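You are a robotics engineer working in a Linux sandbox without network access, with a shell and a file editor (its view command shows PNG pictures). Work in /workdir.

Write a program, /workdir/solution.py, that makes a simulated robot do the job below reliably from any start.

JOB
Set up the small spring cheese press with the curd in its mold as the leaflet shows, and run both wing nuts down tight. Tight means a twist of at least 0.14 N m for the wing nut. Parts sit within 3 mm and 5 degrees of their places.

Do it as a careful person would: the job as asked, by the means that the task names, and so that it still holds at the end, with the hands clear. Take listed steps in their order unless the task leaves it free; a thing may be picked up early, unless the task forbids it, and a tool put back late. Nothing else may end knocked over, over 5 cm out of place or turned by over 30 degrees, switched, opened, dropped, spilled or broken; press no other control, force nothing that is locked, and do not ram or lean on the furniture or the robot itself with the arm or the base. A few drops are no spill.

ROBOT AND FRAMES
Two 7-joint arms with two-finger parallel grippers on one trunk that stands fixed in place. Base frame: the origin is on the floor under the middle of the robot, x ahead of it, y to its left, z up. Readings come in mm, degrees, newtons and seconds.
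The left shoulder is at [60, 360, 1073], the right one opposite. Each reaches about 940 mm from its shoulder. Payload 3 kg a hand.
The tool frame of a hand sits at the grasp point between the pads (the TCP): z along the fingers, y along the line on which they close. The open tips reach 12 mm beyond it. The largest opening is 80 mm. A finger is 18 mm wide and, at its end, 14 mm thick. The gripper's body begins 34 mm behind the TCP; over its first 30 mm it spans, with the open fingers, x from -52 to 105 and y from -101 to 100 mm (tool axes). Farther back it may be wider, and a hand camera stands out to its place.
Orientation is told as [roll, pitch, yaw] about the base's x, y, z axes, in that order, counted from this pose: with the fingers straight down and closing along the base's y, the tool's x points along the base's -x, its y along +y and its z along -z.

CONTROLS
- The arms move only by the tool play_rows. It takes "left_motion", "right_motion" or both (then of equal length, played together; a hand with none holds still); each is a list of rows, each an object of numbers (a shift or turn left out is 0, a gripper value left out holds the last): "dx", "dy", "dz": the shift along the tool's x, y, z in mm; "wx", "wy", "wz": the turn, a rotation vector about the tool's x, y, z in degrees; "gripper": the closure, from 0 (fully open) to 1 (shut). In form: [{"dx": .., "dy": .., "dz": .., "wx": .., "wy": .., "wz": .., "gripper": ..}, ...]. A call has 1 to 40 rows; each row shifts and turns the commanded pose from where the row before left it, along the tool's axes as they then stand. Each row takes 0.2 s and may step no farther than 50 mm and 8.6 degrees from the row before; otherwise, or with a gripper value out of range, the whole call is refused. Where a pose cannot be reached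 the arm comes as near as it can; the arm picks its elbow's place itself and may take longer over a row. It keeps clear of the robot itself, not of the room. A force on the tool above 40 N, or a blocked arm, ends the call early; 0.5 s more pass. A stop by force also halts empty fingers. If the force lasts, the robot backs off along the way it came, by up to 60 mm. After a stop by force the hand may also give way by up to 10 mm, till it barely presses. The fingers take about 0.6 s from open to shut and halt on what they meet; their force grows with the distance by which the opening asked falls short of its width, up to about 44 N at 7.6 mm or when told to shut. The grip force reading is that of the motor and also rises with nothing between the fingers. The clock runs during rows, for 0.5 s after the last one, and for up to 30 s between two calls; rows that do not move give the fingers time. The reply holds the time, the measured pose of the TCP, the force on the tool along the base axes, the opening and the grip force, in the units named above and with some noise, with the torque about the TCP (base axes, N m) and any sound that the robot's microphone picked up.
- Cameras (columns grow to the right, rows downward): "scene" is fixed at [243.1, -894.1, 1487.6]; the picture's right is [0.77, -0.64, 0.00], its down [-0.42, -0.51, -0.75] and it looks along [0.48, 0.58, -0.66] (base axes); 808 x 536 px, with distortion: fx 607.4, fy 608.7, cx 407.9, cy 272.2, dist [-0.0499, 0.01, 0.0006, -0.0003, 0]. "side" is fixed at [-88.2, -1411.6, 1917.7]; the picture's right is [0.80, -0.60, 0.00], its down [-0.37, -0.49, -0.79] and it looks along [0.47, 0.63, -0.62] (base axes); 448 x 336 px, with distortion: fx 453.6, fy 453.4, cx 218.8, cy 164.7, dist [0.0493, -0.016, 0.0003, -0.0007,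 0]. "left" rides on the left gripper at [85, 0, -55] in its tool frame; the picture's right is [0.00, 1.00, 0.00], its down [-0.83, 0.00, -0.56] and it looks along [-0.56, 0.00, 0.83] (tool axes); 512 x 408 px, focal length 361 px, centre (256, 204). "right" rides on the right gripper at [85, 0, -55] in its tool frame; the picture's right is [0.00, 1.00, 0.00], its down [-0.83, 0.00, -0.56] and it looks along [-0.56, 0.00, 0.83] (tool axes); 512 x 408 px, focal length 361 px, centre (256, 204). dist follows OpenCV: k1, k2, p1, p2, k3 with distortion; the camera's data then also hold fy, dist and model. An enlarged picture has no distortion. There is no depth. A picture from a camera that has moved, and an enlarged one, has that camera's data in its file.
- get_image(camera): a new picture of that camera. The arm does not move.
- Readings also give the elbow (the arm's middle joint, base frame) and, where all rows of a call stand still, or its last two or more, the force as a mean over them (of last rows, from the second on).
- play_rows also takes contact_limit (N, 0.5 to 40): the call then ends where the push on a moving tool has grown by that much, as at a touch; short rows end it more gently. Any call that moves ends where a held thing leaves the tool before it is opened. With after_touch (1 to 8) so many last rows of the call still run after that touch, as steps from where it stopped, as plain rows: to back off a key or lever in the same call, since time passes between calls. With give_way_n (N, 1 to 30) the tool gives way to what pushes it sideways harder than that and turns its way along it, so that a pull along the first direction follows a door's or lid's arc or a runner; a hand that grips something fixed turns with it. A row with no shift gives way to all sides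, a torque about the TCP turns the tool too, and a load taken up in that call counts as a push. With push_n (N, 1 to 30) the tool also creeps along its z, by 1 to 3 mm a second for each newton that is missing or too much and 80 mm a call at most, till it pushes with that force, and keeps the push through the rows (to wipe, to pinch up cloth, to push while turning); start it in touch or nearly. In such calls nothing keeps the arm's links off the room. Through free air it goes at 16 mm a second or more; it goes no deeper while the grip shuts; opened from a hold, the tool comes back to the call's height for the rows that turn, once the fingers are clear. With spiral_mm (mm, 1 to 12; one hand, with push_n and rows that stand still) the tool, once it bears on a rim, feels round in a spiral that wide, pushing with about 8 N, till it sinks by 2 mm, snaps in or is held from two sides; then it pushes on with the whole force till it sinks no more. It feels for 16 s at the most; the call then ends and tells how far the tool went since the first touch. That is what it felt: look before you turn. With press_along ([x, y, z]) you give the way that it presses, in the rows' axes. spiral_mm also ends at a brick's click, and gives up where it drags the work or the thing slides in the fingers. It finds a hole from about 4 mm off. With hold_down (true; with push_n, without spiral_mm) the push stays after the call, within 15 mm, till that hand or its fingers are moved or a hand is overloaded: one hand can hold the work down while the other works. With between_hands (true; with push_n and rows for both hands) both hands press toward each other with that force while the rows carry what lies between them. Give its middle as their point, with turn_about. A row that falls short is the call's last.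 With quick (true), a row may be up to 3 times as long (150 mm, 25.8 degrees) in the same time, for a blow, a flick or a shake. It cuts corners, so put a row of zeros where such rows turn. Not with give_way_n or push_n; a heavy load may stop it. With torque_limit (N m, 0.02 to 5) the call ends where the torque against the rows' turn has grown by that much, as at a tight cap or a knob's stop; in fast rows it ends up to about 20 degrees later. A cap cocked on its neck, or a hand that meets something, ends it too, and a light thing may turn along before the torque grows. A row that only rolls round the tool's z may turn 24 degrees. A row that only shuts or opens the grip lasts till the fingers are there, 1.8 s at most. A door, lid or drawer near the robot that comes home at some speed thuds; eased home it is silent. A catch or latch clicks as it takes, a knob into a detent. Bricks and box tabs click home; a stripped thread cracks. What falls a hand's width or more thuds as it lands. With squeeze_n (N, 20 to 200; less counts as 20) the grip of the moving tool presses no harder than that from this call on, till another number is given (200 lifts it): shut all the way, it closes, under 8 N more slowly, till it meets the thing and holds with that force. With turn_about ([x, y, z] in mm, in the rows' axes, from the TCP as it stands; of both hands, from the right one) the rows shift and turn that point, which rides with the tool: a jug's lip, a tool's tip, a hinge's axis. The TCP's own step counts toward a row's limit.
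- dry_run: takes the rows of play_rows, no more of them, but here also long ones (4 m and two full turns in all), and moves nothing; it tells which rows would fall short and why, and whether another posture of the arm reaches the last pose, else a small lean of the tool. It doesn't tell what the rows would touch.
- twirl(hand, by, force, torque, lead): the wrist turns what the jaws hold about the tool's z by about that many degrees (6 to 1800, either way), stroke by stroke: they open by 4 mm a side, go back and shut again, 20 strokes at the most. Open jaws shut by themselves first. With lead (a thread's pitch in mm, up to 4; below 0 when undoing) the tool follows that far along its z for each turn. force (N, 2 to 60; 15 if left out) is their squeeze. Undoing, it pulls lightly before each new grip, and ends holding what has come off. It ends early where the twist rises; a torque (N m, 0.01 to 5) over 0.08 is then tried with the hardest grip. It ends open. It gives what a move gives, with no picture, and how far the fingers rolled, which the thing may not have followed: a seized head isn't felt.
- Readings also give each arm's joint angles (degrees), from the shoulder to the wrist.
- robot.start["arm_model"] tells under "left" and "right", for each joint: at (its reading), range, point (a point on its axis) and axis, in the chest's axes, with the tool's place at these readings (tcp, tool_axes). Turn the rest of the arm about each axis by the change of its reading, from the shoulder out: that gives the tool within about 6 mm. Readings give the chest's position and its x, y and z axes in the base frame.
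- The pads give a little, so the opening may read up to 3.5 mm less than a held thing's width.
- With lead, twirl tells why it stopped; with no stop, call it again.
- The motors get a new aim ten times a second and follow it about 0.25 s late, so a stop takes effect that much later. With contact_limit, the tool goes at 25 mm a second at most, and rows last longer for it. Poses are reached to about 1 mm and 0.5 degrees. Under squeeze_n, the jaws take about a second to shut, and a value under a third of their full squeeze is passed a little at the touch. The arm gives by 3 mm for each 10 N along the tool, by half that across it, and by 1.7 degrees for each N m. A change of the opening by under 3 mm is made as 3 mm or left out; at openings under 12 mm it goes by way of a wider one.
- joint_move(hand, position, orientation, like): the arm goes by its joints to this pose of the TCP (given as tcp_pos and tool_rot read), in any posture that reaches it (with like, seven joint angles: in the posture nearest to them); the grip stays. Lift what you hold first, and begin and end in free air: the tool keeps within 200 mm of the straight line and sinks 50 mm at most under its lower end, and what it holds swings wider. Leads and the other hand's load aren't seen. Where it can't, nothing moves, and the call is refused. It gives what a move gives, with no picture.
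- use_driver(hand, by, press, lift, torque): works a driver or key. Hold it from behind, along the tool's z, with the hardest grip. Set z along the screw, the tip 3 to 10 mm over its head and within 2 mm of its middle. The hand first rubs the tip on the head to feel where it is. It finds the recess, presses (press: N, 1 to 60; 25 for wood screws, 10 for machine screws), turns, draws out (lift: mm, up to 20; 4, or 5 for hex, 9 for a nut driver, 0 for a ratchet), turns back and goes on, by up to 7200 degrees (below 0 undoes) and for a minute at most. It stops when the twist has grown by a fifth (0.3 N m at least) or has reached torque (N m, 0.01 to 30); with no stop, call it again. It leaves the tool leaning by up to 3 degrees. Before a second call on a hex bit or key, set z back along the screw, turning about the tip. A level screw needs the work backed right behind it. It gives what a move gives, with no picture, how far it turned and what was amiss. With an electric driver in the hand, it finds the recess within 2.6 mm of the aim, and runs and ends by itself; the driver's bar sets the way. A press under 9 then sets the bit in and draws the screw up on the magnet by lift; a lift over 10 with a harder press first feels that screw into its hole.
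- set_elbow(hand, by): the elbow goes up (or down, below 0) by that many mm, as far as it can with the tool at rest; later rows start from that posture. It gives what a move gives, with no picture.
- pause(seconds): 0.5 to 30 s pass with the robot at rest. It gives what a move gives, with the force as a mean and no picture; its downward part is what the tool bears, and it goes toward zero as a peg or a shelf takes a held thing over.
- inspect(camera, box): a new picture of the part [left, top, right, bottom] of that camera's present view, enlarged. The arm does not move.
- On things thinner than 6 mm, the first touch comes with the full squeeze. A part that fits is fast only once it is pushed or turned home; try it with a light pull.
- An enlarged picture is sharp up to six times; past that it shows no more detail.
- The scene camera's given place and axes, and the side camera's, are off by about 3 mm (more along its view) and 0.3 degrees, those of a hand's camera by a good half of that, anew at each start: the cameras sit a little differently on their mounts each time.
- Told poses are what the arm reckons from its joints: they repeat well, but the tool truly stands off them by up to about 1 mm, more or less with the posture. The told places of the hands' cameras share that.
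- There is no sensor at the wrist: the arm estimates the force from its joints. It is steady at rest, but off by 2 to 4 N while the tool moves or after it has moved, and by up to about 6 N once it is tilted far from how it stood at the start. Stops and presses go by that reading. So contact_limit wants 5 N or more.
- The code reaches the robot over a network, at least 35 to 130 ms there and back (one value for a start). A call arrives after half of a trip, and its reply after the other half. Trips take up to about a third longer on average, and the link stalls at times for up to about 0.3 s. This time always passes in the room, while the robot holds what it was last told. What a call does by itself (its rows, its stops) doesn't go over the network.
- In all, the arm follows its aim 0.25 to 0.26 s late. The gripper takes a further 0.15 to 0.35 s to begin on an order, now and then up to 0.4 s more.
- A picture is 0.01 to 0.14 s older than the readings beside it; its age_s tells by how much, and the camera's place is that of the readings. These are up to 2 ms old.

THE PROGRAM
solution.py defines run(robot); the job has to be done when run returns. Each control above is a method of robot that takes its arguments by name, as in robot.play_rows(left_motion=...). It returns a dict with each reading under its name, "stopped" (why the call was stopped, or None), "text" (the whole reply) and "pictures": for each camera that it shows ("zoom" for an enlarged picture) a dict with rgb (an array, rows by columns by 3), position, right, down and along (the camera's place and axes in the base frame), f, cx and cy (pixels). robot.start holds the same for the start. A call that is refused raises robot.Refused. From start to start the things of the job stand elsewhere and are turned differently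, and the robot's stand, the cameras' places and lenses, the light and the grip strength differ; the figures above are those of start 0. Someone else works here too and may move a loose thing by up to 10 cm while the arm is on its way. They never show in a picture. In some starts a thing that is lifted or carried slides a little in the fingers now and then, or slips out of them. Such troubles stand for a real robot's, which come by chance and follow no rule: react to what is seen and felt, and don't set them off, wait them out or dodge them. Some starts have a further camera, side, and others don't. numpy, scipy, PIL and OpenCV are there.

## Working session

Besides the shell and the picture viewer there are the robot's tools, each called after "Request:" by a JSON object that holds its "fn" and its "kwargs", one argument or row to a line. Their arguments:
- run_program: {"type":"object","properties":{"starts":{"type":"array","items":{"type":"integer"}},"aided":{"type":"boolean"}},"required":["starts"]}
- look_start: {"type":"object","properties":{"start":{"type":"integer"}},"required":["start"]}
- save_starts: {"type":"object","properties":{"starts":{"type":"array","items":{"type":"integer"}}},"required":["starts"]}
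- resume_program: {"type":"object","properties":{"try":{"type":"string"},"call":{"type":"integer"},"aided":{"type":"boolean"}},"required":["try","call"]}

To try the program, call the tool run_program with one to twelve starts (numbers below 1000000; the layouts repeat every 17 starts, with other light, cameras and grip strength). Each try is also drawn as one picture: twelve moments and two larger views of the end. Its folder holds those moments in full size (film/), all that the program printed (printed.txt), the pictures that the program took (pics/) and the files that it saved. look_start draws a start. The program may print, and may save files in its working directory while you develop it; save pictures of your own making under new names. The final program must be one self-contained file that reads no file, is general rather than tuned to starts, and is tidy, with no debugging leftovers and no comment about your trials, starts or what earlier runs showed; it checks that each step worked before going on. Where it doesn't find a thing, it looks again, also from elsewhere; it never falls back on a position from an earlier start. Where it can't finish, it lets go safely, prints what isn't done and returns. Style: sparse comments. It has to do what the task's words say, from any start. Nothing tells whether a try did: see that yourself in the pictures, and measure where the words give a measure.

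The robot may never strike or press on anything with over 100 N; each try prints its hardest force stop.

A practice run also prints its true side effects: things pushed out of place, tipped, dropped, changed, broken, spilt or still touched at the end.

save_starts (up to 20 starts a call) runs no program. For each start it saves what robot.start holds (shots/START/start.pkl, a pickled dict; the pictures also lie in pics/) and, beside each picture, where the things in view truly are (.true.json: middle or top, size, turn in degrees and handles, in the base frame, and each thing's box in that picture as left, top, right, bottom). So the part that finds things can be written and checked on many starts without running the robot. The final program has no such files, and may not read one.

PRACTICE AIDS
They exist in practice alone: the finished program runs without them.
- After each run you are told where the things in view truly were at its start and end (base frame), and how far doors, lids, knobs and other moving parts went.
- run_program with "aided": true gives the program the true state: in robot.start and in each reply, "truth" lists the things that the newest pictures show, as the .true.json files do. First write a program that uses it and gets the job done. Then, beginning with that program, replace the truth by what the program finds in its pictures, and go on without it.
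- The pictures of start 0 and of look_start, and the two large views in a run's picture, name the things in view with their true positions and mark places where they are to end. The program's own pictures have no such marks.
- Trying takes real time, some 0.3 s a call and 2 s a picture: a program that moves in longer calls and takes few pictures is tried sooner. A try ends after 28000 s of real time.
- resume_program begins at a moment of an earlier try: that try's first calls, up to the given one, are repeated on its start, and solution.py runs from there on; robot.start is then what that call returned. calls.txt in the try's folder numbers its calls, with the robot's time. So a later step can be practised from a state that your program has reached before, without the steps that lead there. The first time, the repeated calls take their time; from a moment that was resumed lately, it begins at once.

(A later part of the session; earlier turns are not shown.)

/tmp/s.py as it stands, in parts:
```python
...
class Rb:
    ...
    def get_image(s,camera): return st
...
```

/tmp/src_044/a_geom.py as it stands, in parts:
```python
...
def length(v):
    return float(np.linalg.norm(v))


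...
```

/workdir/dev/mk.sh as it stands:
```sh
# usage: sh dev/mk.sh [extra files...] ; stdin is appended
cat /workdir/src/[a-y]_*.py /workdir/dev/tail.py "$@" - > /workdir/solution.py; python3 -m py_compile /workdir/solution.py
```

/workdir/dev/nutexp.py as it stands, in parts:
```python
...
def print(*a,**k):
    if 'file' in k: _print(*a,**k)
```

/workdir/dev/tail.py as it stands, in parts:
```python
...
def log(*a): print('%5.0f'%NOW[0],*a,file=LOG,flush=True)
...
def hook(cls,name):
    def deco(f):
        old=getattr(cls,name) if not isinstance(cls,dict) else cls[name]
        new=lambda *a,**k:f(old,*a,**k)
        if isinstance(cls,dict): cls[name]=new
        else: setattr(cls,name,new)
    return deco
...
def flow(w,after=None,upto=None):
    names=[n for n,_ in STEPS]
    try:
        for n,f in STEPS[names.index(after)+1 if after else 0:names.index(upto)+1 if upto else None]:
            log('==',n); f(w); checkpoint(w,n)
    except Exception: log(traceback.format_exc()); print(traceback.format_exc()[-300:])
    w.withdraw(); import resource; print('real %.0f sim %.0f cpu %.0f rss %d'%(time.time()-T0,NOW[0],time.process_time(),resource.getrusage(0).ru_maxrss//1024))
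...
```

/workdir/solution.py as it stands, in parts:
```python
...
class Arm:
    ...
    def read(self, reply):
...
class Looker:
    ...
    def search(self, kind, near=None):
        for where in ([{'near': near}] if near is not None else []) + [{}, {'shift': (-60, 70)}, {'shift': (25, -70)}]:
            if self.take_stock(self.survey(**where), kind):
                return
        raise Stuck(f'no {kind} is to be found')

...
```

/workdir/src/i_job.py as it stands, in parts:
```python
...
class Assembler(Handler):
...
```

```bash
cd /workdir; for s in 78 79 80 81 82 83; do echo == $s; grep -E "MEASURE|PRESS turned" runs/045_start$s/log.txt | cut -c1-90 | tr -s ' ' | tr '\n' ';'; echo; done
```

```text
== 78
 505 MEASURE centre mold [ 0.43 -0.32]; 593 MEASURE pusher mold [ 0.58 -0.18]; 651 MEASURE bar mold [-0.42 -1.18]; 988 MEASURE washer1 mold [ 0.73 -0.49]; 1157 MEASURE nut1 mold [0.09 1.76]; 1329 PRESS turned -1.1; 1356 PRESS turned -0.0; 1362 MEASURE tight0 mold [-0.14 -1.16]; 1532 PRESS turned -1.4; 1562 PRESS turned -0.8; 1568 MEASURE tight1 mold [ 1.05 -0.91];
== 79
 546 MEASURE centre mold [-0.26 0.47]; 612 MEASURE pusher mold [-0.21 0.99]; 677 MEASURE bar mold [-0.22 1.09]; 1032 MEASURE washer1 mold [-0.32 0.71]; 1315 MEASURE nut1 mold [-0.69 0.99]; 1491 PRESS turned 1.3; 1522 PRESS turned -0.1; 1528 MEASURE tight0 mold [0.19 1.78]; 1698 PRESS turned -1.3; 1730 PRESS turned -0.2; 1736 MEASURE tight1 mold [0.13 1.43];
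== 80
 466 MEASURE centre mold [-0.28 0.1 ]; 574 MEASURE pusher mold [-0.71 0.21]; 631 MEASURE bar mold [-1.06 0.38]; 946 MEASURE washer1 mold [-0.91 0.82]; 1160 MEASURE nut1 mold [-1.23 0.62]; 1335 PRESS turned -0.1; 1362 PRESS turned 0.0; 1367 MEASURE tight0 mold [-1.08 0.24]; 1538 PRESS turned -0.7; 1572 PRESS turned -3.1; 1577 MEASURE tight1 mold [-2.21 -0.49];
== 81
 460 MEASURE centre mold [-0.39 -1.04]; 572 MEASURE pusher mold [-0.53 -1.12]; 651 MEASURE bar mold [-0.08 -0.98]; 994 MEASURE washer1 mold [-0.78 -1.11]; 1253 MEASURE nut1 mold [-0.52 -0.9 ]; 1435 PRESS turned 0.6; 1466 PRESS turned -0.0; 1472 MEASURE tight0 mold [-0.83 -1.83]; 1648 PRESS turned -0.3; 1678 PRESS turned -8.7; 1684 MEASURE tight1 mold [-0.77 -0.98];
== 82
 546 MEASURE centre mold [-0.3 -0.36]; 657 MEASURE pusher mold [ 0.07 -0.32]; 718 MEASURE bar mold [0.36 0.75]; 1107 MEASURE washer1 mold [-0.58 0.12]; 1223 MEASURE nut1 mold [-0.64 -1.6 ]; 1394 PRESS turned 0.0; 1423 PRESS turned -0.0; 1429 MEASURE tight0 mold [ 0.31 -1.96]; 1604 PRESS turned -0.9; 1630 PRESS turned -1.0; 1657 PRESS turned -17.2; 1664 MEASURE tight1 mold [-0.56 -0.6 ];
== 83
 515 MEASURE centre mold [-0.21 -0.37]; 570 MEASURE pusher mold [ 0.02 -0.62]; 627 MEASURE bar mold [0.24 0.2 ]; 999 MEASURE washer1 mold [ 0.36 -0.83]; 1178 MEASURE nut1 mold [ 0.59 -0.46]; 1349 PRESS turned 0.0; 1375 PRESS turned -4.4; 1381 MEASURE tight0 mold [ 0.46 -1.78]; 1550 PRESS turned -0.7; 1578 PRESS turned -3.4; 1584 MEASURE tight1 mold [0.57 0.72];
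```

```bash
cd /workdir && cat src/[a-y]_*.py > solution.py && python3 -m py_compile solution.py && head -20 solution.py && python3 - <<'X'
import ast,re,collections
s=open('/workdir/solution.py').read(); t=ast.parse(s)
words=collections.Counter(re.findall(r'[A-Za-z_]\w*',s))
defs=set()
for n in ast.walk(t):
    if isinstance(n,(ast.FunctionDef,ast.ClassDef)): defs.add(n.name)
    if isinstance(n,(ast.Import,ast.ImportFrom)): defs|={a.asname or a.name for a in n.names}
    if isinstance(n,ast.Name) and isinstance(n.ctx,ast.Store): defs.add(n.id)
    if isinstance(n,ast.Attribute) and isinstance(n.ctx,ast.Store): defs.add(n.attr)
print('used once:',[d for d in defs if words[d]<2])
print([l for l in s.split('\n') if re.search(r'\bopen\(|pickle|truth|print\(|imwrite|os\.|start [0-9]',l)])
print(len(s.split('\n')),'lines')
X
```

```text
"""Assembles the spring cheese press and tightens its wing nuts.

Parts are found by fitting edge models to the pictures of the hand cameras.
Lengths are in mm, angles in degrees, poses are 4x4 matrices in the base frame.
"""
import collections
import contextlib
import copy
import functools
import itertools

import cv2
import numpy as np
from scipy.spatial.transform import Rotation

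UP = np.array([0.0, 0.0, 1.0])


# ---------------------------------------------------------------- geometry

used once: []
["        print(f'trying again: {trouble}')", "                print(f'could not clear the hands: {trouble}')", "        print(f'stopped ({trouble}); not done: ' + ', '.join(name for name, _ in steps))", "        print('the press is set up and both wing nuts are tight')"]
2183 lines
```

Request:
{"fn": "run_program", "kwargs": {
  "starts": [84,85,86,87,88,89]
}}

```text
start 84: the program ran to its end; ended at 1547 s after 1007 calls; force stops 0; side effects: none; picture: runs/046_start84/film.png
truly, at the start (base frame, mm): spring press base middle [823.0, -140.0, 825.0], turned 73.0 degrees; whey dish middle [745.0, 203.0, 768.0], turned -2.0 degrees; cheese mold middle [800.0, 65.0, 787.0], turned -90.0 degrees; drained curd middle [839.0, -335.0, 778.0], turned -90.0 degrees; maple follower middle [810.0, -431.0, 773.0], turned -178.0 degrees; walnut pusher middle [869.0, -511.0, 772.0], turned 19.0 degrees; oak crossbar middle [755.0, -415.0, 774.0], turned -90.0 degrees; spring cup middle [640.0, 149.0, 756.0], turned -146.0 degrees; press spring middle [651.0, 214.0, 771.0], turned -138.0 degrees; wide washer middle [685.0, 105.0, 766.0], turned -90.0 degrees; spring cup middle [808.0, -525.0, 762.0], turned 32.0 degrees; press spring middle [630.0, -408.0, 759.0], turned -25.0 degrees; wide washer middle [685.0, -445.0, 766.0], turned -90.0 degrees; wing nut middle [667.0, -7.0, 754.0], turned 148.0 degrees; wing nut middle [650.0, -493.0, 764.0], turned 109.0 degrees
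truly, at the end (base frame, mm): spring press base middle [700.0, -141.0, 825.0], turned 14.0 degrees; whey dish middle [701.0, -140.0, 772.0], turned -2.0 degrees; cheese mold middle [702.0, -140.0, 795.0], turned -91.0 degrees; drained curd middle [700.0, -140.0, 786.0], turned -96.0 degrees; maple follower middle [702.0, -140.0, 823.0], turned -180.0 degrees; walnut pusher middle [703.0, -140.0, 834.0], turned 19.0 degrees; oak crossbar middle [700.0, -141.0, 856.0], turned -165.0 degrees; spring cup middle [773.0, -123.0, 868.0], turned 145.0 degrees; press spring middle [774.0, -123.0, 880.0], turned -136.0 degrees; wide washer middle [773.0, -123.0, 895.0], turned -83.0 degrees; spring cup middle [628.0, -160.0, 868.0], turned 32.0 degrees; press spring middle [628.0, -159.0, 880.0], turned -23.0 degrees; wide washer middle [628.0, -159.0, 895.0], turned -88.0 degrees; wing nut middle [773.0, -123.0, 908.0], turned -70.0 degrees; wing nut middle [627.0, -159.0, 908.0], turned 125.0 degrees
the press is set up and both wing nuts are tight

start 85: the program ran to its end; ended at 1753 s after 1128 calls; force stops 0; side effects: none; picture: runs/046_start85/film.png
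truly, at the start (base frame, mm): spring press base middle [811.0, -206.0, 825.0], turned -97.0 degrees; whey dish middle [860.0, 162.0, 768.0], turned 178.0 degrees; cheese mold middle [747.0, 55.0, 787.0], turned 94.0 degrees; drained curd middle [839.0, -385.0, 778.0], turned -90.0 degrees; maple follower middle [926.0, -537.0, 761.0], turned 36.0 degrees; walnut pusher middle [839.0, -550.0, 772.0], turned -90.0 degrees; oak crossbar middle [755.0, -465.0, 774.0], turned -90.0 degrees; spring cup middle [643.0, 163.0, 762.0], turned -107.0 degrees; press spring middle [718.0, 171.0, 771.0], turned -9.0 degrees; wide washer middle [675.0, 74.0, 766.0], turned -91.0 degrees; spring cup middle [644.0, -376.0, 762.0], turned 163.0 degrees; press spring middle [627.0, -553.0, 759.0], turned -134.0 degrees; wide washer middle [685.0, -495.0, 766.0], turned -90.0 degrees; wing nut middle [701.0, -33.0, 755.0], turned -156.0 degrees; wing nut middle [654.0, -639.0, 753.0], turned 124.0 degrees; cheese mold board middle [751.0, 103.0, 758.0], turned -91.0 degrees
truly, at the end (base frame, mm): spring press base middle [697.0, -186.0, 825.0], turned -66.0 degrees; whey dish middle [698.0, -187.0, 772.0], turned 66.0 degrees; cheese mold middle [697.0, -186.0, 795.0], turned 102.0 degrees; drained curd middle [698.0, -188.0, 786.0], turned -96.0 degrees; maple follower middle [696.0, -187.0, 823.0], turned 105.0 degrees; walnut pusher middle [697.0, -187.0, 834.0], turned 84.0 degrees; oak crossbar middle [697.0, -186.0, 856.0], turned -67.0 degrees; spring cup middle [667.0, -117.0, 868.0], turned -129.0 degrees; press spring middle [666.0, -117.0, 880.0], turned -31.0 degrees; wide washer middle [667.0, -117.0, 895.0], turned -113.0 degrees; spring cup middle [727.0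, -254.0, 868.0], turned 141.0 degrees; press spring middle [726.0, -255.0, 880.0], turned -154.0 degrees; wide washer middle [727.0, -255.0, 895.0], turned -99.0 degrees; wing nut middle [667.0, -117.0, 908.0], turned 14.0 degrees; wing nut middle [727.0, -255.0, 908.0], turned 89.0 degrees
trying again: the mold is not where it was
trying again: no hand can take the follower where it lies
the press is set up and both wing nuts are tight

start 86: the program ran to its end; ended at 1610 s after 1055 calls; force stops 0; side effects: none; picture: runs/046_start86/film.png
truly, at the start (base frame, mm): spring press base middle [797.0, -119.0, 825.0], turned -3.0 degrees; whey dish middle [869.0, 241.0, 768.0], turned 70.0 degrees; cheese mold middle [759.0, 94.0, 787.0], turned -62.0 degrees; drained curd middle [839.0, -335.0, 778.0], turned -90.0 degrees; maple follower middle [917.0, -390.0, 761.0], turned 162.0 degrees; walnut pusher middle [915.0, -484.0, 760.0], turned 170.0 degrees; oak crossbar middle [755.0, -415.0, 774.0], turned -90.0 degrees; spring cup middle [623.0, 125.0, 750.0], turned 60.0 degrees; press spring middle [633.0, 224.0, 759.0], turned -15.0 degrees; wide washer middle [685.0, 105.0, 766.0], turned -90.0 degrees; spring cup middle [670.0, -310.0, 762.0], turned -170.0 degrees; press spring middle [653.0, -388.0, 771.0], turned -98.0 degrees; wide washer middle [685.0, -445.0, 766.0], turned -90.0 degrees; wing nut middle [751.0, 10.0, 765.0], turned -4.0 degrees; wing nut middle [629.0, -553.0, 753.0], turned -95.0 degrees; cheese mold board middle [760.0, 135.0, 758.0], turned -90.0 degrees
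truly, at the end (base frame, mm): spring press base middle [689.0, -96.0, 825.0], turned -34.0 degrees; whey dish middle [690.0, -95.0, 772.0], turned -40.0 degrees; cheese mold middle [689.0, -95.0, 795.0], turned -95.0 degrees; drained curd middle [691.0, -95.0, 786.0], turned -138.0 degrees; maple follower middle [690.0, -95.0, 823.0], turned 69.0 degrees; walnut pusher middle [690.0, -95.0, 834.0], turned -101.0 degrees; oak crossbar middle [690.0, -95.0, 856.0], turned -34.0 degrees; spring cup middle [627.0, -54.0, 868.0], turned 30.0 degrees; press spring middle [628.0, -52.0, 880.0], turned -55.0 degrees; wide washer middle [627.0, -55.0, 895.0], turned -125.0 degrees; spring cup middle [751.0, -137.0, 868.0], turned 156.0 degrees; press spring middle [750.0, -137.0, 880.0], turned -133.0 degrees; wide washer middle [752.0, -137.0, 895.0], turned -125.0 degrees; wing nut middle [627.0, -54.0, 908.0], turned 167.0 degrees; wing nut middle [751.0, -137.0, 908.0], turned 105.0 degrees
trying again: the jaws did not close on the curd as they should
trying again: the curd is not where it was
the press is set up and both wing nuts are tight

start 87: the program ran to its end; ended at 1594 s after 1029 calls; force stops 0; side effects: none; picture: runs/046_start87/film.png
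truly, at the start (base frame, mm): spring press base middle [864.0, -122.0, 825.0], turned -3.0 degrees; whey dish middle [841.0, 180.0, 768.0], turned 98.0 degrees; cheese mold middle [791.0, 50.0, 787.0], turned -72.0 degrees; drained curd middle [839.0, -385.0, 778.0], turned -90.0 degrees; maple follower middle [839.0, -470.0, 773.0], turned -90.0 degrees; walnut pusher middle [931.0, -421.0, 760.0], turned -154.0 degrees; oak crossbar middle [755.0, -465.0, 774.0], turned -90.0 degrees; spring cup middle [688.0, 176.0, 762.0], turned -85.0 degrees; press spring middle [629.0, 197.0, 759.0], turned -108.0 degrees; wide washer middle [699.0, 74.0, 766.0], turned -92.0 degrees; spring cup middle [707.0, -397.0, 762.0], turned 105.0 degrees; press spring middle [626.0, -416.0, 759.0], turned 121.0 degrees; wide washer middle [685.0, -495.0, 766.0], turned -90.0 degrees; wing nut middle [666.0, -78.0, 753.0], turned 86.0 degrees; wing nut middle [702.0, -623.0, 753.0], turned 65.0 degrees; curd board middle [760.0, -465.0, 758.0], turned -90.0 degrees
truly, at the end (base frame, mm): spring press base middle [692.0, -193.0, 825.0], turned -9.0 degrees; whey dish middle [690.0, -193.0, 772.0], turned 74.0 degrees; cheese mold middle [690.0, -192.0, 795.0], turned -95.0 degrees; drained curd middle [688.0, -192.0, 786.0], turned -135.0 degrees; maple follower middle [690.0, -192.0, 823.0], turned -116.0 degrees; walnut pusher middle [691.0, -192.0, 834.0], turned 134.0 degrees; oak crossbar middle [693.0, -194.0, 856.0], turned 171.0 degrees; spring cup middle [766.0, -206.0, 868.0], turned -122.0 degrees; press spring middle [766.0, -207.0, 880.0], turned -149.0 degrees; wide washer middle [766.0, -206.0, 895.0], turned -86.0 degrees; spring cup middle [618.0, -180.0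, 868.0], turned 73.0 degrees; press spring middle [618.0, -180.0, 880.0], turned 72.0 degrees; wide washer middle [618.0, -180.0, 895.0], turned -154.0 degrees; wing nut middle [766.0, -205.0, 908.0], turned -17.0 degrees; wing nut middle [618.0, -181.0, 908.0], turned -79.0 degrees
trying again: the arm finds no way there
trying again: the arm finds no way there
trying again: the arm finds no way there
the press is set up and both wing nuts are tight

start 88: the program ran to its end; ended at 1796 s after 1118 calls; force stops 0; side effects: none; picture: runs/046_start88/film.png
truly, at the start (base frame, mm): spring press base middle [814.0, -200.0, 825.0], turned -87.0 degrees; whey dish middle [846.0, 130.0, 768.0], turned -143.0 degrees; cheese mold middle [800.0, 15.0, 787.0], turned -90.0 degrees; drained curd middle [839.0, -385.0, 778.0], turned -90.0 degrees; maple follower middle [827.0, -531.0, 773.0], turned -79.0 degrees; walnut pusher middle [923.0, -520.0, 760.0], turned 13.0 degrees; oak crossbar middle [755.0, -465.0, 774.0], turned -90.0 degrees; spring cup middle [706.0, 234.0, 757.0], turned 179.0 degrees; press spring middle [741.0, 70.0, 771.0], turned -29.0 degrees; wide washer middle [685.0, 55.0, 766.0], turned -90.0 degrees; spring cup middle [685.0, -375.0, 762.0], turned -90.0 degrees; press spring middle [655.0, -419.0, 771.0], turned -118.0 degrees; wide washer middle [685.0, -495.0, 766.0], turned -90.0 degrees; wing nut middle [694.0, -78.0, 753.0], turned -146.0 degrees; wing nut middle [673.0, -625.0, 753.0], turned -67.0 degrees; cheese mold board middle [760.0, 85.0, 758.0], turned -90.0 degrees
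truly, at the end (base frame, mm): spring press base middle [723.0, -174.0, 825.0], turned -65.0 degrees; whey dish middle [722.0, -175.0, 772.0], turned 165.0 degrees; cheese mold middle [721.0, -175.0, 795.0], turned -139.0 degrees; drained curd middle [719.0, -175.0, 786.0], turned -96.0 degrees; maple follower middle [721.0, -174.0, 823.0], turned -100.0 degrees; walnut pusher middle [722.0, -174.0, 834.0], turned 78.0 degrees; oak crossbar middle [723.0, -174.0, 856.0], turned -66.0 degrees; spring cup middle [691.0, -106.0, 868.0], turned -32.0 degrees; press spring middle [692.0, -105.0, 880.0], turned -50.0 degrees; wide washer middle [692.0, -106.0, 895.0], turned -123.0 degrees; spring cup middle [754.0, -242.0, 868.0], turned -109.0 degrees; press spring middle [754.0, -242.0, 880.0], turned -139.0 degrees; wide washer middle [754.0, -242.0, 895.0], turned -121.0 degrees; wing nut middle [691.0, -106.0, 908.0], turned 105.0 degrees; wing nut middle [754.0, -243.0, 908.0], turned 89.0 degrees
trying again: stopped in row 1 (right hand): the held thing left the tool; the commanded pose is now the measured one
the press is set up and both wing nuts are tight

start 89: the program ran to its end; ended at 1623 s after 1103 calls; force stops 1, the hardest at 40 N; side effects: none; picture: runs/046_start89/film.png
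truly, at the start (base frame, mm): spring press base middle [779.0, -197.0, 825.0], turned -165.0 degrees; whey dish middle [806.0, 185.0, 768.0], turned 77.0 degrees; cheese mold middle [755.0, 43.0, 787.0], turned 47.0 degrees; drained curd middle [843.0, -393.0, 778.0], turned -89.0 degrees; maple follower middle [845.0, -528.0, 773.0], turned 59.0 degrees; walnut pusher middle [934.0, -460.0, 760.0], turned 67.0 degrees; oak crossbar middle [760.0, -474.0, 774.0], turned -89.0 degrees; spring cup middle [686.0, 194.0, 762.0], turned 159.0 degrees; press spring middle [634.0, 62.0, 753.0], turned -87.0 degrees; wide washer middle [687.0, 55.0, 766.0], turned -90.0 degrees; spring cup middle [793.0, -616.0, 757.0], turned -5.0 degrees; press spring middle [691.0, -414.0, 771.0], turned -89.0 degrees; wide washer middle [690.0, -505.0, 766.0], turned -89.0 degrees; wing nut middle [640.0, -17.0, 754.0], turned -150.0 degrees; wing nut middle [646.0, -546.0, 765.0], turned -61.0 degrees; cheese mold board middle [762.0, 86.0, 758.0], turned -90.0 degrees
truly, at the end (base frame, mm): spring press base middle [780.0, -197.0, 825.0], turned -166.0 degrees; whey dish middle [780.0, -196.0, 772.0], turned -156.0 degrees; cheese mold middle [779.0, -196.0, 795.0], turned 43.0 degrees; drained curd middle [778.0, -197.0, 786.0], turned -59.0 degrees; maple follower middle [779.0, -196.0, 823.0], turned 59.0 degrees; walnut pusher middle [778.0, -195.0, 834.0], turned 0.0 degrees; oak crossbar middle [780.0, -196.0, 856.0], turned -166.0 degrees; spring cup middle [852.0, -178.0, 868.0], turned 153.0 degrees; press spring middle [852.0, -178.0, 880.0], turned -173.0 degrees; wide washer middle [853.0, -178.0, 895.0], turned -97.0 degrees; spring cup middle [707.0, -214.0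, 868.0], turned 84.0 degrees; press spring middle [706.0, -214.0, 880.0], turned -82.0 degrees; wide washer middle [708.0, -215.0, 895.0], turned 136.0 degrees; wing nut middle [601.0, -24.0, 753.0], turned -166.0 degrees; wing nut middle [647.0, -549.0, 765.0], turned -60.0 degrees
trying again: the fingers met something on the way to the nut
trying again: the fingers met something on the way to the nut
trying again: the fingers met something on the way to the nut
trying again: the fingers met something on the way to the nut
trying again: the fingers met something on the way to the nut
trying again: the fingers met something on the way to the nut
trying again: the dish is not where it was
trying again: the jaws did not close on the curd as they should
trying again: the washer is not where it was
trying again: the fingers met something on the way to the nut
trying again: the fingers met something on the way to the nut
trying again: the fingers met something on the way to the nut
trying again: the fingers met something on the way to the nut
trying again: the fingers met something on the way to the nut
trying again: the fingers met something on the way to the nut
trying again: the fingers met something on the way to the nut
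trying again: the fingers met something on the way to the nut
stopped (the fingers met something on the way to the nut); not done: put on a nut, put on a nut, tighten wing nut 1, tighten wing nut 2
```

View /workdir/runs/046_start89/film.png

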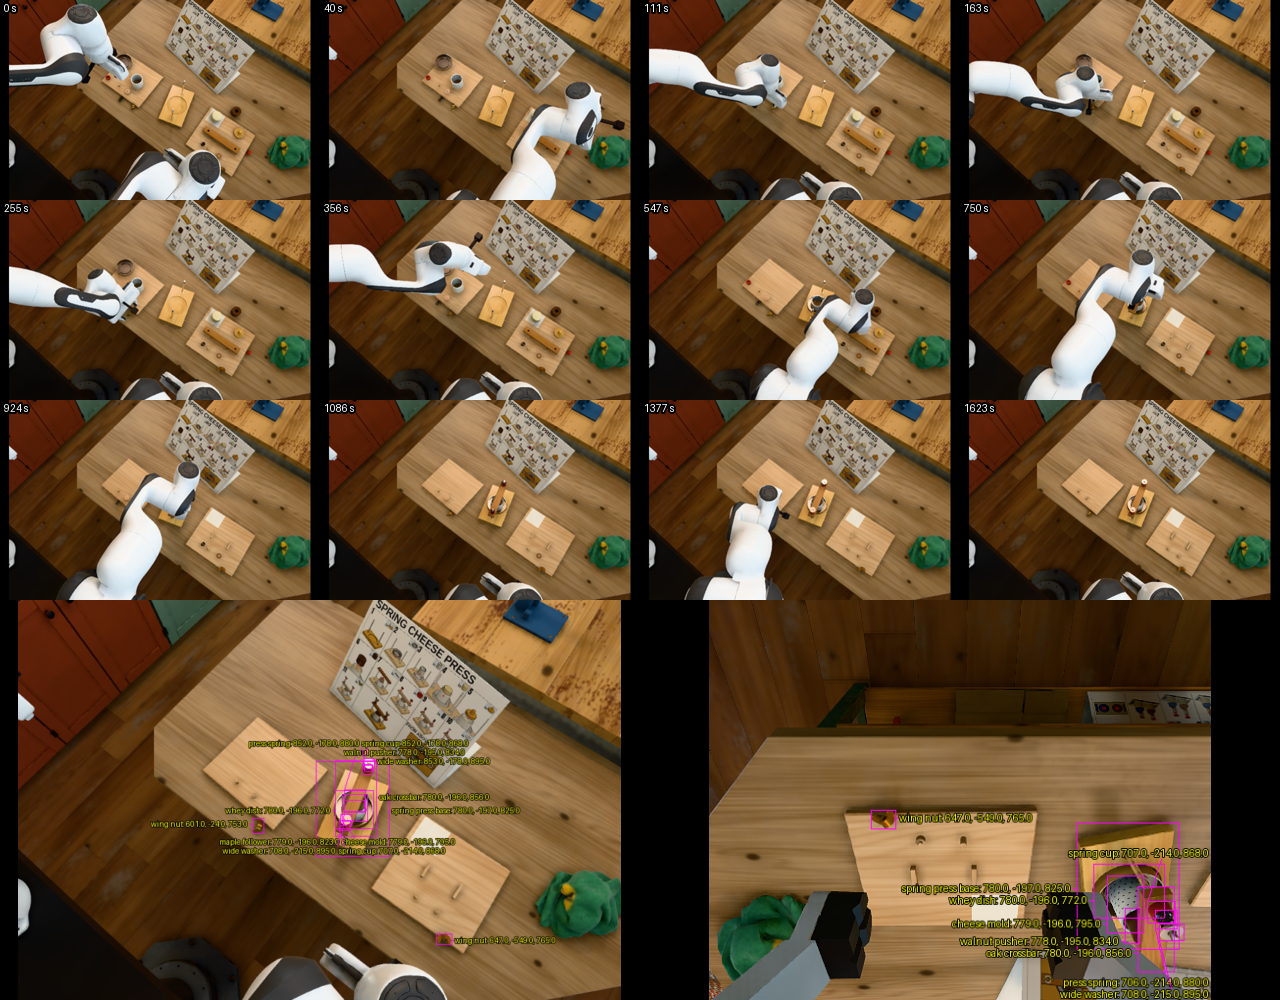

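```bash
cd /workdir && cp solution.py dev/final_046.py && cat src/d_arm.py && grep -n -i "force\|stop" runs/046_start89/calls.txt | head -5; sed -n 1,3p runs/046_start89/calls.txt | cut -c1-200
```

```text
# ---------------------------------------------------------------- the arms

PLUMB_TILT = 34.2
CAMERA = pose([85, 0, -55], turn([0, 1, 0], -PLUMB_TILT) @ turn(UP, 90))
TIP, FULLY_OPEN = 12.0, 80.0
UPPER_ARM, FOREARM, FOREARM_BEND, WRIST_BACK, WRIST_SIDE = 326.6, 392.8, 12.1, 207.0, 88.0
EASY_JOINTS = [0, 0, 0, 120, 0, 60, 0]

PALM = Shape([Block([(-21, -34), (21, -34), (31, -60), (31, -106), (-31, -106), (-31, -60)], -101, 101, axis=1),
              Block.box((-53, -20), (-30, 30), (-80, -44.5)),
              Block([(20, -52), (94.5, -48.5), (106, -65), (106, -100), (20, -100)], -15, 15, axis=1),
              Block.box((-46, 46), (-92, 92), (-148, -106)),
              Tube(0, 52, -200, -106)])


class Trouble(Exception):
    """A step did not work out."""


class Stuck(Exception):
    """There is no point in trying any more."""


@functools.lru_cache(None)
def fingers(width):
    solids = []
    for side in (-1, 1):
        def y(out):
            return side * (width / 2 + out)
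        solids.append(Block([(y(0), -6.5), (y(0), TIP), (y(14.5), TIP), (y(14.5), -6.5)], -9, 9, axis=0))
        solids.append(Block([(y(8), -6.5), (y(15.5), -6.5), (y(23), -34), (y(8), -34)], -10.5, 10.5, axis=0))
    return Shape(solids)


def finger_marks(width):
    """The edges of the pads that the hand's own camera sees."""
    seam, back, front, rear = 9.5, 14.2, 9.0, -6.3
    lines = [((seam, rear + 1), (seam, front - 1.5)), ((back, rear + 1), (back, front - 1.5)),
             ((2, front), (back - 1, front)), ((1, rear), (seam, rear)), ((back, rear), (back + 1.6, rear))]
    return Shape([Block.box((-9, 9), (-1, 1), (-1, 1))], step=0.7,
                 lines=[[(9, side * (width / 2 + y), z) for y, z in line] for side in (-1, 1) for line in lines])


def twist(T):
    return bearing(align(T[:3, 2], -UP) @ T[:3, 1]) - 90


def slant(T):
    return 180 - lean(T)


def row(A, B):
    step = inverse(A) @ B
    return dict(zip(('dx', 'dy', 'dz', 'wx', 'wy', 'wz'), map(float, np.r_[step[:3, 3], rotvec(step[:3, :3])])))


class Arm:
    """tool is where the hand is and aim where it was sent; a held thing has the pose load in the tool's frame.

    source is the tool pose in which it was taken, sighted the one for which its seat has been measured,
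    and misses tells how often it has failed to go in with this grip.
    """

    def __init__(self, robot, side):
        self.robot, self.side = robot, side
        model = robot.start['arm_model'][side]
        self.shoulder = np.array(robot.start['chest position']) + model['point'][0]
        self.mirror = 1 if side == 'left' else -1
        self.mid_roll = self.mirror * np.mean(model['range'][6])
        self.lens = robot.get_image(camera=side)['pictures'][side]
        self.mount, self.offset = np.zeros(3), np.zeros(3)
        self.held = self.load = self.held_width = self.squash = self.source = self.sighted = self.misses = None
        self.read(robot.start)
        self.aim = self.tool

    def read(self, reply):
        def value(name):
            return np.array(reply[f'{self.side}_{name}'], float)
        turned = Rotation.from_euler('xyz', value('tool_rot'), degrees=True).as_matrix()
        self.tool = pose(value('tcp_pos') + self.offset, turned @ tool_axes(0))
        self.elbow, self.width, self.squeeze = value('elbow'), float(value('grip_width')), float(value('gripper_force'))
        self.roll = self.mirror * value('joint angles')[6] - self.mid_roll
        self.stopped, self.time = reply['stopped'], reply['time']

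    def call(self, control, **arguments):
        try:
            self.read(getattr(self.robot, control)(**arguments))
        except self.robot.Refused as refusal:
            self.aim = self.tool
            raise Trouble(str(refusal))

    def posture(self, tools):
        """Wrist point, forearm direction and roll of the last joint, with the elbow up."""
        x, y, z, tcp = np.moveaxis(tools[..., :3, :], -1, 0)
        forearm = unit(tcp - self.shoulder) - 0.6 * UP
        for _ in range(5):
            out = unit(forearm - dot(forearm, z)[..., None] * z)
            wrist = tcp - WRIST_BACK * z - WRIST_SIDE * out
            line = wrist - self.shoulder
            span = np.linalg.norm(line, axis=-1, keepdims=True)
            cosine = (span ** 2 + FOREARM ** 2 - UPPER_ARM ** 2) / (2 * span * FOREARM)
            rise = np.arcsin(line[..., 2:] / span) - np.arccos(np.minimum(cosine, 1)) - np.radians(FOREARM_BEND)
            forearm = unit(line * (1 - UP)) * np.cos(rise) + UP * np.sin(rise)
        return wrist, forearm, wrap(np.degrees(np.arctan2(-dot(out, y), -dot(out, x))) - self.mid_roll)

    def strain(self, tools):
        """0 for an easy pose, more near the limits of the arm, infinite beyond them."""
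        wrist, forearm, roll = self.posture(tools)
        z = tools[..., :3, 2]
        outward = unit((wrist - self.shoulder) * (1 - UP))
        facing = dot(unit(tools[..., :3, 3] - WRIST_BACK * z - wrist), unit(outward - dot(outward, z)[..., None] * z))
        room = np.array([(UPPER_ARM + FOREARM - 5 - np.linalg.norm(wrist - self.shoulder, axis=-1)) / 35,
                         (150 - np.abs(roll)) / 30, (between(forearm, z) - 10) / 12, (facing - 0.3) / 0.3])
        return np.where(room.min(0) < 0, np.inf, 2 * (np.maximum(1 - room, 0) ** 2).sum(0))

    def links(self, tools):
        """The middles of balls that cover the wrist and the forearm."""
        wrist, forearm, _ = self.posture(tools)
        across = unit(np.cross(forearm, tools[..., :3, 2]))
        return np.stack([wrist - back * forearm + side * across for back in (0, 70, 140) for side in (-65, 0, 65)], -2)

    def glide(self, A, B, stride, swing=7.5):
        """Poses along a straight line, turning the way round that the wrist allows."""
        spin = wrap(twist(B) - twist(A))
        bearings = [bearing(T[:3, 3] - self.shoulder) for T in (A, B)]
        first, last = self.posture(np.array([A, B]))[2]
        if apart(A, self.tool) < 30:
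            first = self.roll + wrap(first - self.roll)
        allowed = last - first + wrap(bearings[1] - bearings[0])
        if abs(spin) > 20:
            spin += 360 * round((allowed - spin) / 360)
        leans = [rotvec(align(-UP, T[:3, 2])) for T in (A, B)]
        turned = np.hypot(spin, length(leans[1] - leans[0])) * 1.08
        count = int(max(length(B[:3, 3] - A[:3, 3]) / stride, turned / swing)) + 1
        return [pose(A[:3, 3] + t * (B[:3, 3] - A[:3, 3]),
                     Rotation.from_rotvec(leans[0] + t * (leans[1] - leans[0]), degrees=True).as_matrix()
                     @ tool_axes(twist(A) + t * spin)) for t in np.r_[(np.arange(count) + 0.5) / count, 1]]

    def track(self, goals, stride, swing=7.5):
        poses = [self.aim]
        for goal in goals:
            poses += self.glide(poses[-1], goal, stride, swing)
        return poses

    def reaches(self, goals):
        poses = self.track(goals, 250, 45)
        poses = [poses[i] for i in np.unique(np.linspace(0, len(poses) - 1, 41).round().astype(int))]
        rows = [row(A, B) for A, B in zip(poses, poses[1:])]
        try:
            return 'every row is in reach' in self.robot.dry_run(**{f'{self.side}_motion': rows})['text']
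        except self.robot.Refused:
            return False

    def play(self, rows, **options):
        """Plays rows and tells whether all of them ran."""
        for first in range(0, len(rows), 40):
            self.call('play_rows', **{f'{self.side}_motion': rows[first:first + 40]}, **options)
            if self.stopped:
                break
        if self.stopped or 'push_n' in options:
            self.aim = self.tool
        return not self.stopped

    def follow(self, poses, **options):
        self.aim = poses[-1]
        return self.play([row(A, B) for A, B in zip(poses, poses[1:])], **options)

    def move(self, *goals):
        """Goes through free air."""
        stride = 25 if self.held else 45
        for way in (goals, goals[-1:]):
            poses = self.track(way, stride)
            if not self.follow(poses + poses[-1:]):
                raise Trouble(self.stopped)
            miss = max(length(self.tool[:3, 3] - self.aim[:3, 3]) / 4, apart(self.tool, self.aim) / 3)
            if miss < 1:
                return
            self.aim = self.tool
            if miss > 4:
                break
        raise Trouble('the hand fell short of its aim')

    def settle(self, goal):
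        """Goes to a pose and trims away what the hand stands off it."""
        self.move(goal)
        for _ in range(2):
            if length((goal - self.tool)[:2, 3]) > 0.4 or apart(goal, self.tool) > 0.45:
                aim = goal @ inverse(self.tool) @ self.aim
                self.follow([self.aim, raised(aim, 3), aim, aim])

    def lower(self, level, slow_over=4.0, limit=7):
        """Sinks to a height, slowly at the end, and tells whether nothing was in the way."""
        depth = self.tool[2, 3] - level
        slow = np.clip(depth, 0, slow_over)
        depths = np.r_[np.arange(0, depth - slow, 4), np.arange(depth - slow, depth, 1.5), depth, depth]
        start, above = self.aim, self.aim[2, 3] - self.tool[2, 3]
        free = self.follow(list(raised(start, -depths)), contact_limit=limit)
        if not free:
            self.aim = raised(start, self.tool[2, 3] + above - start[2, 3])
        return free and self.tool[2, 3] < level + 2

    def touch_down(self, level):
        """Feels for a floor at about that height, and stays on it without pressing."""
        self.lower(level - 2, 8)
        if not self.stopped:
            aim = raised(self.aim, self.tool[2, 3] - level + 2)
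            self.follow([self.aim, raised(aim, 2), aim, aim])

    def rest(self, seconds):
        self.call('pause', seconds=seconds)
        if length((self.aim - self.tool)[:3, 3]) > 2.5 or apart(self.aim, self.tool) > 2:
            self.aim = self.tool

    def raise_elbow(self):
        plane = unit(np.cross(self.posture(self.tool)[0] - self.shoulder, UP))
        if abs((self.elbow - self.shoulder) @ plane) > 45:
            self.call('set_elbow', hand=self.side, by=250)
            self.aim = self.tool

    def untangle(self, position):
        """Rises as far as it can and goes by the joints to an easy posture, when rows lead nowhere."""
        self.follow(self.track([raised(self.aim, max(position[2] - self.aim[2, 3], 0))], 25))
        if self.tool[2, 3] > position[2] - 70:
            self.call('joint_move', hand=self.side, position=list(position), orientation=[0, 0, 0], like=EASY_JOINTS)
        self.aim = self.tool

    def grip(self, width, **options):
        return self.play([{'gripper': float(np.clip(1 - width / FULLY_OPEN, 0, 1))}], **options)

    def calibrate(self, views):
        """Finds how the camera sits on its mount from where it sees the fingers."""
        views = [View(v.rgb, CAMERA, v.f, v.centre) for v in views]
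        marks = finger_marks(self.width)
        starts = [pose(CAMERA[:3, :3] @ p) for p in itertools.product((-3, 0, 3), (-3, 0, 3), range(-12, 13, 3))]
        for scales in ((1.0, 0.6, 0.4, 0.25), (0.25, 0.2, 0.2)):
            found = best_fit([Fit(marks, T, views, (4, 4, 4, 0.01, 0.01, 0.01), 0.01) for T in starts], scales)
            starts = [found.pose]
        self.mount = -found.pose[:3, 3]
        return found.score

    def sight(self, tool, covers=(), past_load=True):
        own = [(fingers(round(self.width)), tool, 0.9)]
        if self.held and past_load:
            own.append((self.held.shape, tool @ self.load, 1.5))
        return Sight(tool @ shifted(CAMERA, self.mount), self.lens['f'], (self.lens['cx'], self.lens['cy']),
                     self.lens['rgb'].shape[1::-1], own + list(covers))

    def view(self, point=None, radius=0.0, covers=(), past_load=True):
        """A picture of the hand camera, enlarged round a point if one is given."""
        if point is None:
            shot = self.robot.get_image(camera=self.side)['pictures'][self.side]
        else:
            sight = self.sight(self.tool)
            half = sight.size / 2 * np.clip(radius * sight.f / max(sight.depth(point), 20) / (sight.size[1] / 2), 1 / 6, 1)
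            middle = np.clip(sight.project(point), half, sight.size - half)
            box = [int(round(v)) for v in np.r_[middle - half, middle + half]]
            shot = self.robot.inspect(camera=self.side, box=box)['pictures']['zoom']
        axes = Rotation.from_matrix(np.c_[shot['right'], shot['down'], shot['along']]).as_matrix()
        told, self.tool = self.tool, pose(shot['position'], axes) @ inverse(CAMERA)
        # The readings stand a little off the camera's place; keep them in step with it.
        drift = 0.3 * np.clip((self.tool - told)[:3, 3], -1, 1)
        self.offset, self.aim = self.offset + drift, shifted(self.aim, drift)
        sight = self.sight(self.tool, covers, past_load)
        return View(shot['rgb'], sight.camera, shot['f'], (shot['cx'] - 0.5, shot['cy'] - 0.5), sight.covers)
1 0.1 s get_image
2 0.1 s get_image
3 0.2 s dry_run
```

```bash
cd /workdir && cat > dev/run_truth.py <<'X'
def truth(w,tag):
    r=w.arms[0].robot.get_image(camera='scene'); t=r.get('truth')
    t=t['things'] if isinstance(t,dict) else t
    if not t: return
    by={}
    for x in t: by.setdefault(x['name'],[]).append(x)
    if 'spring press base' not in by: log('  TRUTH',tag,'no base',list(by)); return
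    b=by['spring press base'][0]; c=np.array(b['centre'][:2])
    log('  TRUTH',tag,'base',c,b['yaw'],' '.join('%s(%d,%d)'%(n.split()[-1][:4],*(np.array(by[n][0]['centre'][:2])-c)) for n in ('whey dish','cheese mold','drained curd','maple follower','walnut pusher','oak crossbar') if n in by and length(np.array(by[n][0]['centre'][:2])-c)<20))
_cp=checkpoint
def checkpoint(w,name):
    try: truth(w,name)
    except Exception: log(traceback.format_exc())
    _cp(w,name)
@hook(Assembler,'run_down')
def _(old,w,*a):
    r=old(w,*a)
    try: truth(w,'run_down')
    except Exception: pass
    return r
def run(robot):
    flow(Assembler(robot))
X
sh dev/mk.sh < dev/run_truth.py; ls runs/046_start89/pics | grep -v json | sed -n '28,60p' | tr '\n' ' '
```

```text
053_right.png 057_right.png 060_right.png 063_right.png 067_right.png 071_zoom.png 075_zoom.png 080_zoom.png 084_zoom.png 088_zoom.png 092_zoom.png 099_zoom.png 1002_zoom.png 1015_zoom.png 1018_zoom.png 1022_zoom.png 1035_zoom.png 1038_zoom.png 103_zoom.png 1041_zoom.png 1053_zoom.png 1056_zoom.png 1059_zoom.png 1071_zoom.png 1074_zoom.png 1077_zoom.png 107_zoom.png 1091_zoom.png 1095_zoom.png 1098_zoom.png 1109_zoom.png 110_zoom.png 1112_zoom.png 
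```

Request:
{"fn": "run_program", "kwargs": {
  "starts": [84,87,88,89],
  "aided": true
}}

```text
start 84: the program ran to its end; ended at 860 s after 671 calls; force stops 0; side effects: none; picture: runs/047_start84/film.png
truly, at the start (base frame, mm): spring press base middle [823.0, -140.0, 825.0], turned 73.0 degrees; whey dish middle [745.0, 203.0, 768.0], turned -2.0 degrees; cheese mold middle [800.0, 65.0, 787.0], turned -90.0 degrees; drained curd middle [839.0, -335.0, 778.0], turned -90.0 degrees; maple follower middle [810.0, -431.0, 773.0], turned -178.0 degrees; walnut pusher middle [869.0, -511.0, 772.0], turned 19.0 degrees; oak crossbar middle [755.0, -415.0, 774.0], turned -90.0 degrees; spring cup middle [640.0, 149.0, 756.0], turned -146.0 degrees; press spring middle [651.0, 214.0, 771.0], turned -138.0 degrees; wide washer middle [685.0, 105.0, 766.0], turned -90.0 degrees; spring cup middle [808.0, -525.0, 762.0], turned 32.0 degrees; press spring middle [630.0, -408.0, 759.0], turned -25.0 degrees; wide washer middle [685.0, -445.0, 766.0], turned -90.0 degrees; wing nut middle [667.0, -7.0, 754.0], turned 148.0 degrees; wing nut middle [650.0, -493.0, 764.0], turned 109.0 degrees
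truly, at the end (base frame, mm): spring press base middle [709.0, -132.0, 825.0], turned 21.0 degrees; whey dish middle [709.0, -131.0, 772.0], turned 6.0 degrees; cheese mold middle [710.0, -131.0, 795.0], turned -84.0 degrees; drained curd middle [837.0, -334.0, 778.0], turned -86.0 degrees; maple follower middle [710.0, -131.0, 781.0], turned -174.0 degrees; walnut pusher middle [869.0, -511.0, 772.0], turned 19.0 degrees; oak crossbar middle [755.0, -415.0, 774.0], turned -90.0 degrees; spring cup middle [640.0, 149.0, 756.0], turned -146.0 degrees; press spring middle [651.0, 214.0, 771.0], turned -138.0 degrees; wide washer middle [685.0, 105.0, 766.0], turned -90.0 degrees; spring cup middle [808.0, -525.0, 762.0], turned 32.0 degrees; press spring middle [630.0, -408.0, 759.0], turned -25.0 degrees; wide washer middle [685.0, -445.0, 766.0], turned -90.0 degrees; wing nut middle [663.0, -39.0, 755.0], turned 155.0 degrees; wing nut middle [650.0, -493.0, 764.0], turned 109.0 degrees
trying again: the jaws did not close on the curd as they should
trying again: the curd has left the hand
trying again: the follower is not where it was
         ~^^^^^^^^^^^^
  File "solution.py", line 2247, in _
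    log('SEARCH',kind,near); return old(w,kind,near)
                                    ~~~^^^^^^^^^^^^^
  File "solution.py", line 1601, in search
    raise Stuck(f'no {kind} is to be found')
<run_path>.Stuck: no follower is to be found

real 1016 sim 860 cpu 144 rss 458

start 87: the program ran to its end; ended at 1581 s after 1099 calls; force stops 0; side effects: none; picture: runs/047_start87/film.png
truly, at the start (base frame, mm): spring press base middle [864.0, -122.0, 825.0], turned -3.0 degrees; whey dish middle [841.0, 180.0, 768.0], turned 98.0 degrees; cheese mold middle [791.0, 50.0, 787.0], turned -72.0 degrees; drained curd middle [839.0, -385.0, 778.0], turned -90.0 degrees; maple follower middle [839.0, -470.0, 773.0], turned -90.0 degrees; walnut pusher middle [931.0, -421.0, 760.0], turned -154.0 degrees; oak crossbar middle [755.0, -465.0, 774.0], turned -90.0 degrees; spring cup middle [688.0, 176.0, 762.0], turned -85.0 degrees; press spring middle [629.0, 197.0, 759.0], turned -108.0 degrees; wide washer middle [699.0, 74.0, 766.0], turned -92.0 degrees; spring cup middle [707.0, -397.0, 762.0], turned 105.0 degrees; press spring middle [626.0, -416.0, 759.0], turned 121.0 degrees; wide washer middle [685.0, -495.0, 766.0], turned -90.0 degrees; wing nut middle [666.0, -78.0, 753.0], turned 86.0 degrees; wing nut middle [702.0, -623.0, 753.0], turned 65.0 degrees; curd board middle [760.0, -465.0, 758.0], turned -90.0 degrees
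truly, at the end (base frame, mm): spring press base middle [679.0, -196.0, 825.0], turned 3.0 degrees; whey dish middle [679.0, -195.0, 772.0], turned 42.0 degrees; cheese mold middle [680.0, -195.0, 795.0], turned -84.0 degrees; drained curd middle [678.0, -195.0, 786.0], turned -115.0 degrees; maple follower middle [679.0, -195.0, 823.0], turned -87.0 degrees; walnut pusher middle [679.0, -195.0, 834.0], turned 149.0 degrees; oak crossbar middle [679.0, -196.0, 856.0], turned -177.0 degrees; spring cup middle [754.0, -192.0, 868.0], turned -97.0 degrees; press spring middle [754.0, -193.0, 880.0], turned -119.0 degrees; wide washer middle [754.0, -191.0, 895.0], turned -104.0 degrees; spring cup middle [604.0, -200.0, 868.0], turned 94.0 degrees; press spring middle [604.0, -201.0, 880.0], turned 117.0 degrees; wide washer middle [604.0, -200.0, 895.0], turned -102.0 degrees; wing nut middle [754.0, -192.0, 914.0], turned 44.0 degrees; wing nut middle [604.0, -200.0, 908.0], turned 113.0 degrees
trying again: the jaws did not close on the curd as they should
trying again: the arm finds no way there
trying again: the arm finds no way there
trying again: the arm finds no way there
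trying again: the arm finds no way there
trying again: the arm finds no way there
trying again: the arm finds no way there
trying again: the arm finds no way there
trying again: the arm finds no way there
                                                          ~~~~~~~~~^^^
  File "solution.py", line 2109, in tighten
    self.persist(step)
    ~~~~~~~~~~~~^^^^^^
  File "solution.py", line 1932, in persist
    raise Stuck(trouble or 'there is no headway')
<run_path>.Stuck: the arm finds no way there

real 2229 sim 1580 cpu 215 rss 425

start 88: the program ran to its end; ended at 1724 s after 1066 calls; force stops 0; side effects: none; picture: runs/047_start88/film.png
truly, at the start (base frame, mm): spring press base middle [814.0, -200.0, 825.0], turned -87.0 degrees; whey dish middle [846.0, 130.0, 768.0], turned -143.0 degrees; cheese mold middle [800.0, 15.0, 787.0], turned -90.0 degrees; drained curd middle [839.0, -385.0, 778.0], turned -90.0 degrees; maple follower middle [827.0, -531.0, 773.0], turned -79.0 degrees; walnut pusher middle [923.0, -520.0, 760.0], turned 13.0 degrees; oak crossbar middle [755.0, -465.0, 774.0], turned -90.0 degrees; spring cup middle [706.0, 234.0, 757.0], turned 179.0 degrees; press spring middle [741.0, 70.0, 771.0], turned -29.0 degrees; wide washer middle [685.0, 55.0, 766.0], turned -90.0 degrees; spring cup middle [685.0, -375.0, 762.0], turned -90.0 degrees; press spring middle [655.0, -419.0, 771.0], turned -118.0 degrees; wide washer middle [685.0, -495.0, 766.0], turned -90.0 degrees; wing nut middle [694.0, -78.0, 753.0], turned -146.0 degrees; wing nut middle [673.0, -625.0, 753.0], turned -67.0 degrees; cheese mold board middle [760.0, 85.0, 758.0], turned -90.0 degrees
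truly, at the end (base frame, mm): spring press base middle [712.0, -187.0, 825.0], turned -48.0 degrees; whey dish middle [711.0, -189.0, 772.0], turned -178.0 degrees; cheese mold middle [711.0, -188.0, 795.0], turned -121.0 degrees; drained curd middle [710.0, -188.0, 786.0], turned -79.0 degrees; maple follower middle [711.0, -188.0, 823.0], turned -82.0 degrees; walnut pusher middle [711.0, -189.0, 834.0], turned 17.0 degrees; oak crossbar middle [712.0, -188.0, 856.0], turned -49.0 degrees; spring cup middle [661.0, -132.0, 868.0], turned -10.0 degrees; press spring middle [660.0, -131.0, 880.0], turned -23.0 degrees; wide washer middle [661.0, -132.0, 895.0], turned -99.0 degrees; spring cup middle [762.0, -243.0, 868.0], turned -93.0 degrees; press spring middle [762.0, -243.0, 880.0], turned -114.0 degrees; wide washer middle [762.0, -243.0, 895.0], turned -108.0 degrees; wing nut middle [662.0, -131.0, 908.0], turned 118.0 degrees; wing nut middle [762.0, -243.0, 908.0], turned 106.0 degrees
trying again: stopped in row 1 (right hand): the held thing left the tool; the commanded pose is now the measured one
real 2597 sim 1724 cpu 233 rss 406

start 89: the program ran to its end; ended at 1693 s after 1128 calls; force stops 0; side effects: none; picture: runs/047_start89/film.png
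truly, at the start (base frame, mm): spring press base middle [779.0, -197.0, 825.0], turned -165.0 degrees; whey dish middle [806.0, 185.0, 768.0], turned 77.0 degrees; cheese mold middle [755.0, 43.0, 787.0], turned 47.0 degrees; drained curd middle [843.0, -393.0, 778.0], turned -89.0 degrees; maple follower middle [845.0, -528.0, 773.0], turned 59.0 degrees; walnut pusher middle [934.0, -460.0, 760.0], turned 67.0 degrees; oak crossbar middle [760.0, -474.0, 774.0], turned -89.0 degrees; spring cup middle [686.0, 194.0, 762.0], turned 159.0 degrees; press spring middle [634.0, 62.0, 753.0], turned -87.0 degrees; wide washer middle [687.0, 55.0, 766.0], turned -90.0 degrees; spring cup middle [793.0, -616.0, 757.0], turned -5.0 degrees; press spring middle [691.0, -414.0, 771.0], turned -89.0 degrees; wide washer middle [690.0, -505.0, 766.0], turned -89.0 degrees; wing nut middle [640.0, -17.0, 754.0], turned -150.0 degrees; wing nut middle [646.0, -546.0, 765.0], turned -61.0 degrees; cheese mold board middle [762.0, 86.0, 758.0], turned -90.0 degrees
truly, at the end (base frame, mm): spring press base middle [707.0, -152.0, 825.0], turned 159.0 degrees; whey dish middle [707.0, -153.0, 772.0], turned 71.0 degrees; cheese mold middle [706.0, -152.0, 795.0], turned -6.0 degrees; drained curd middle [705.0, -151.0, 786.0], turned -111.0 degrees; maple follower middle [706.0, -152.0, 823.0], turned 39.0 degrees; walnut pusher middle [707.0, -151.0, 834.0], turned 158.0 degrees; oak crossbar middle [707.0, -153.0, 856.0], turned -21.0 degrees; spring cup middle [637.0, -125.0, 868.0], turned 138.0 degrees; press spring middle [638.0, -124.0, 880.0], turned -117.0 degrees; wide washer middle [637.0, -125.0, 895.0], turned -105.0 degrees; spring cup middle [777.0, -180.0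, 868.0], turned -60.0 degrees; press spring middle [777.0, -181.0, 880.0], turned -110.0 degrees; wide washer middle [777.0, -180.0, 895.0], turned -165.0 degrees; wing nut middle [637.0, -126.0, 908.0], turned -45.0 degrees; wing nut middle [777.0, -179.0, 908.0], turned 105.0 degrees
trying again: the fingers met something on the way to the nut
trying again: the dish is not where it was
trying again: the spring is not where it was
real 2608 sim 1693 cpu 247 rss 383
```

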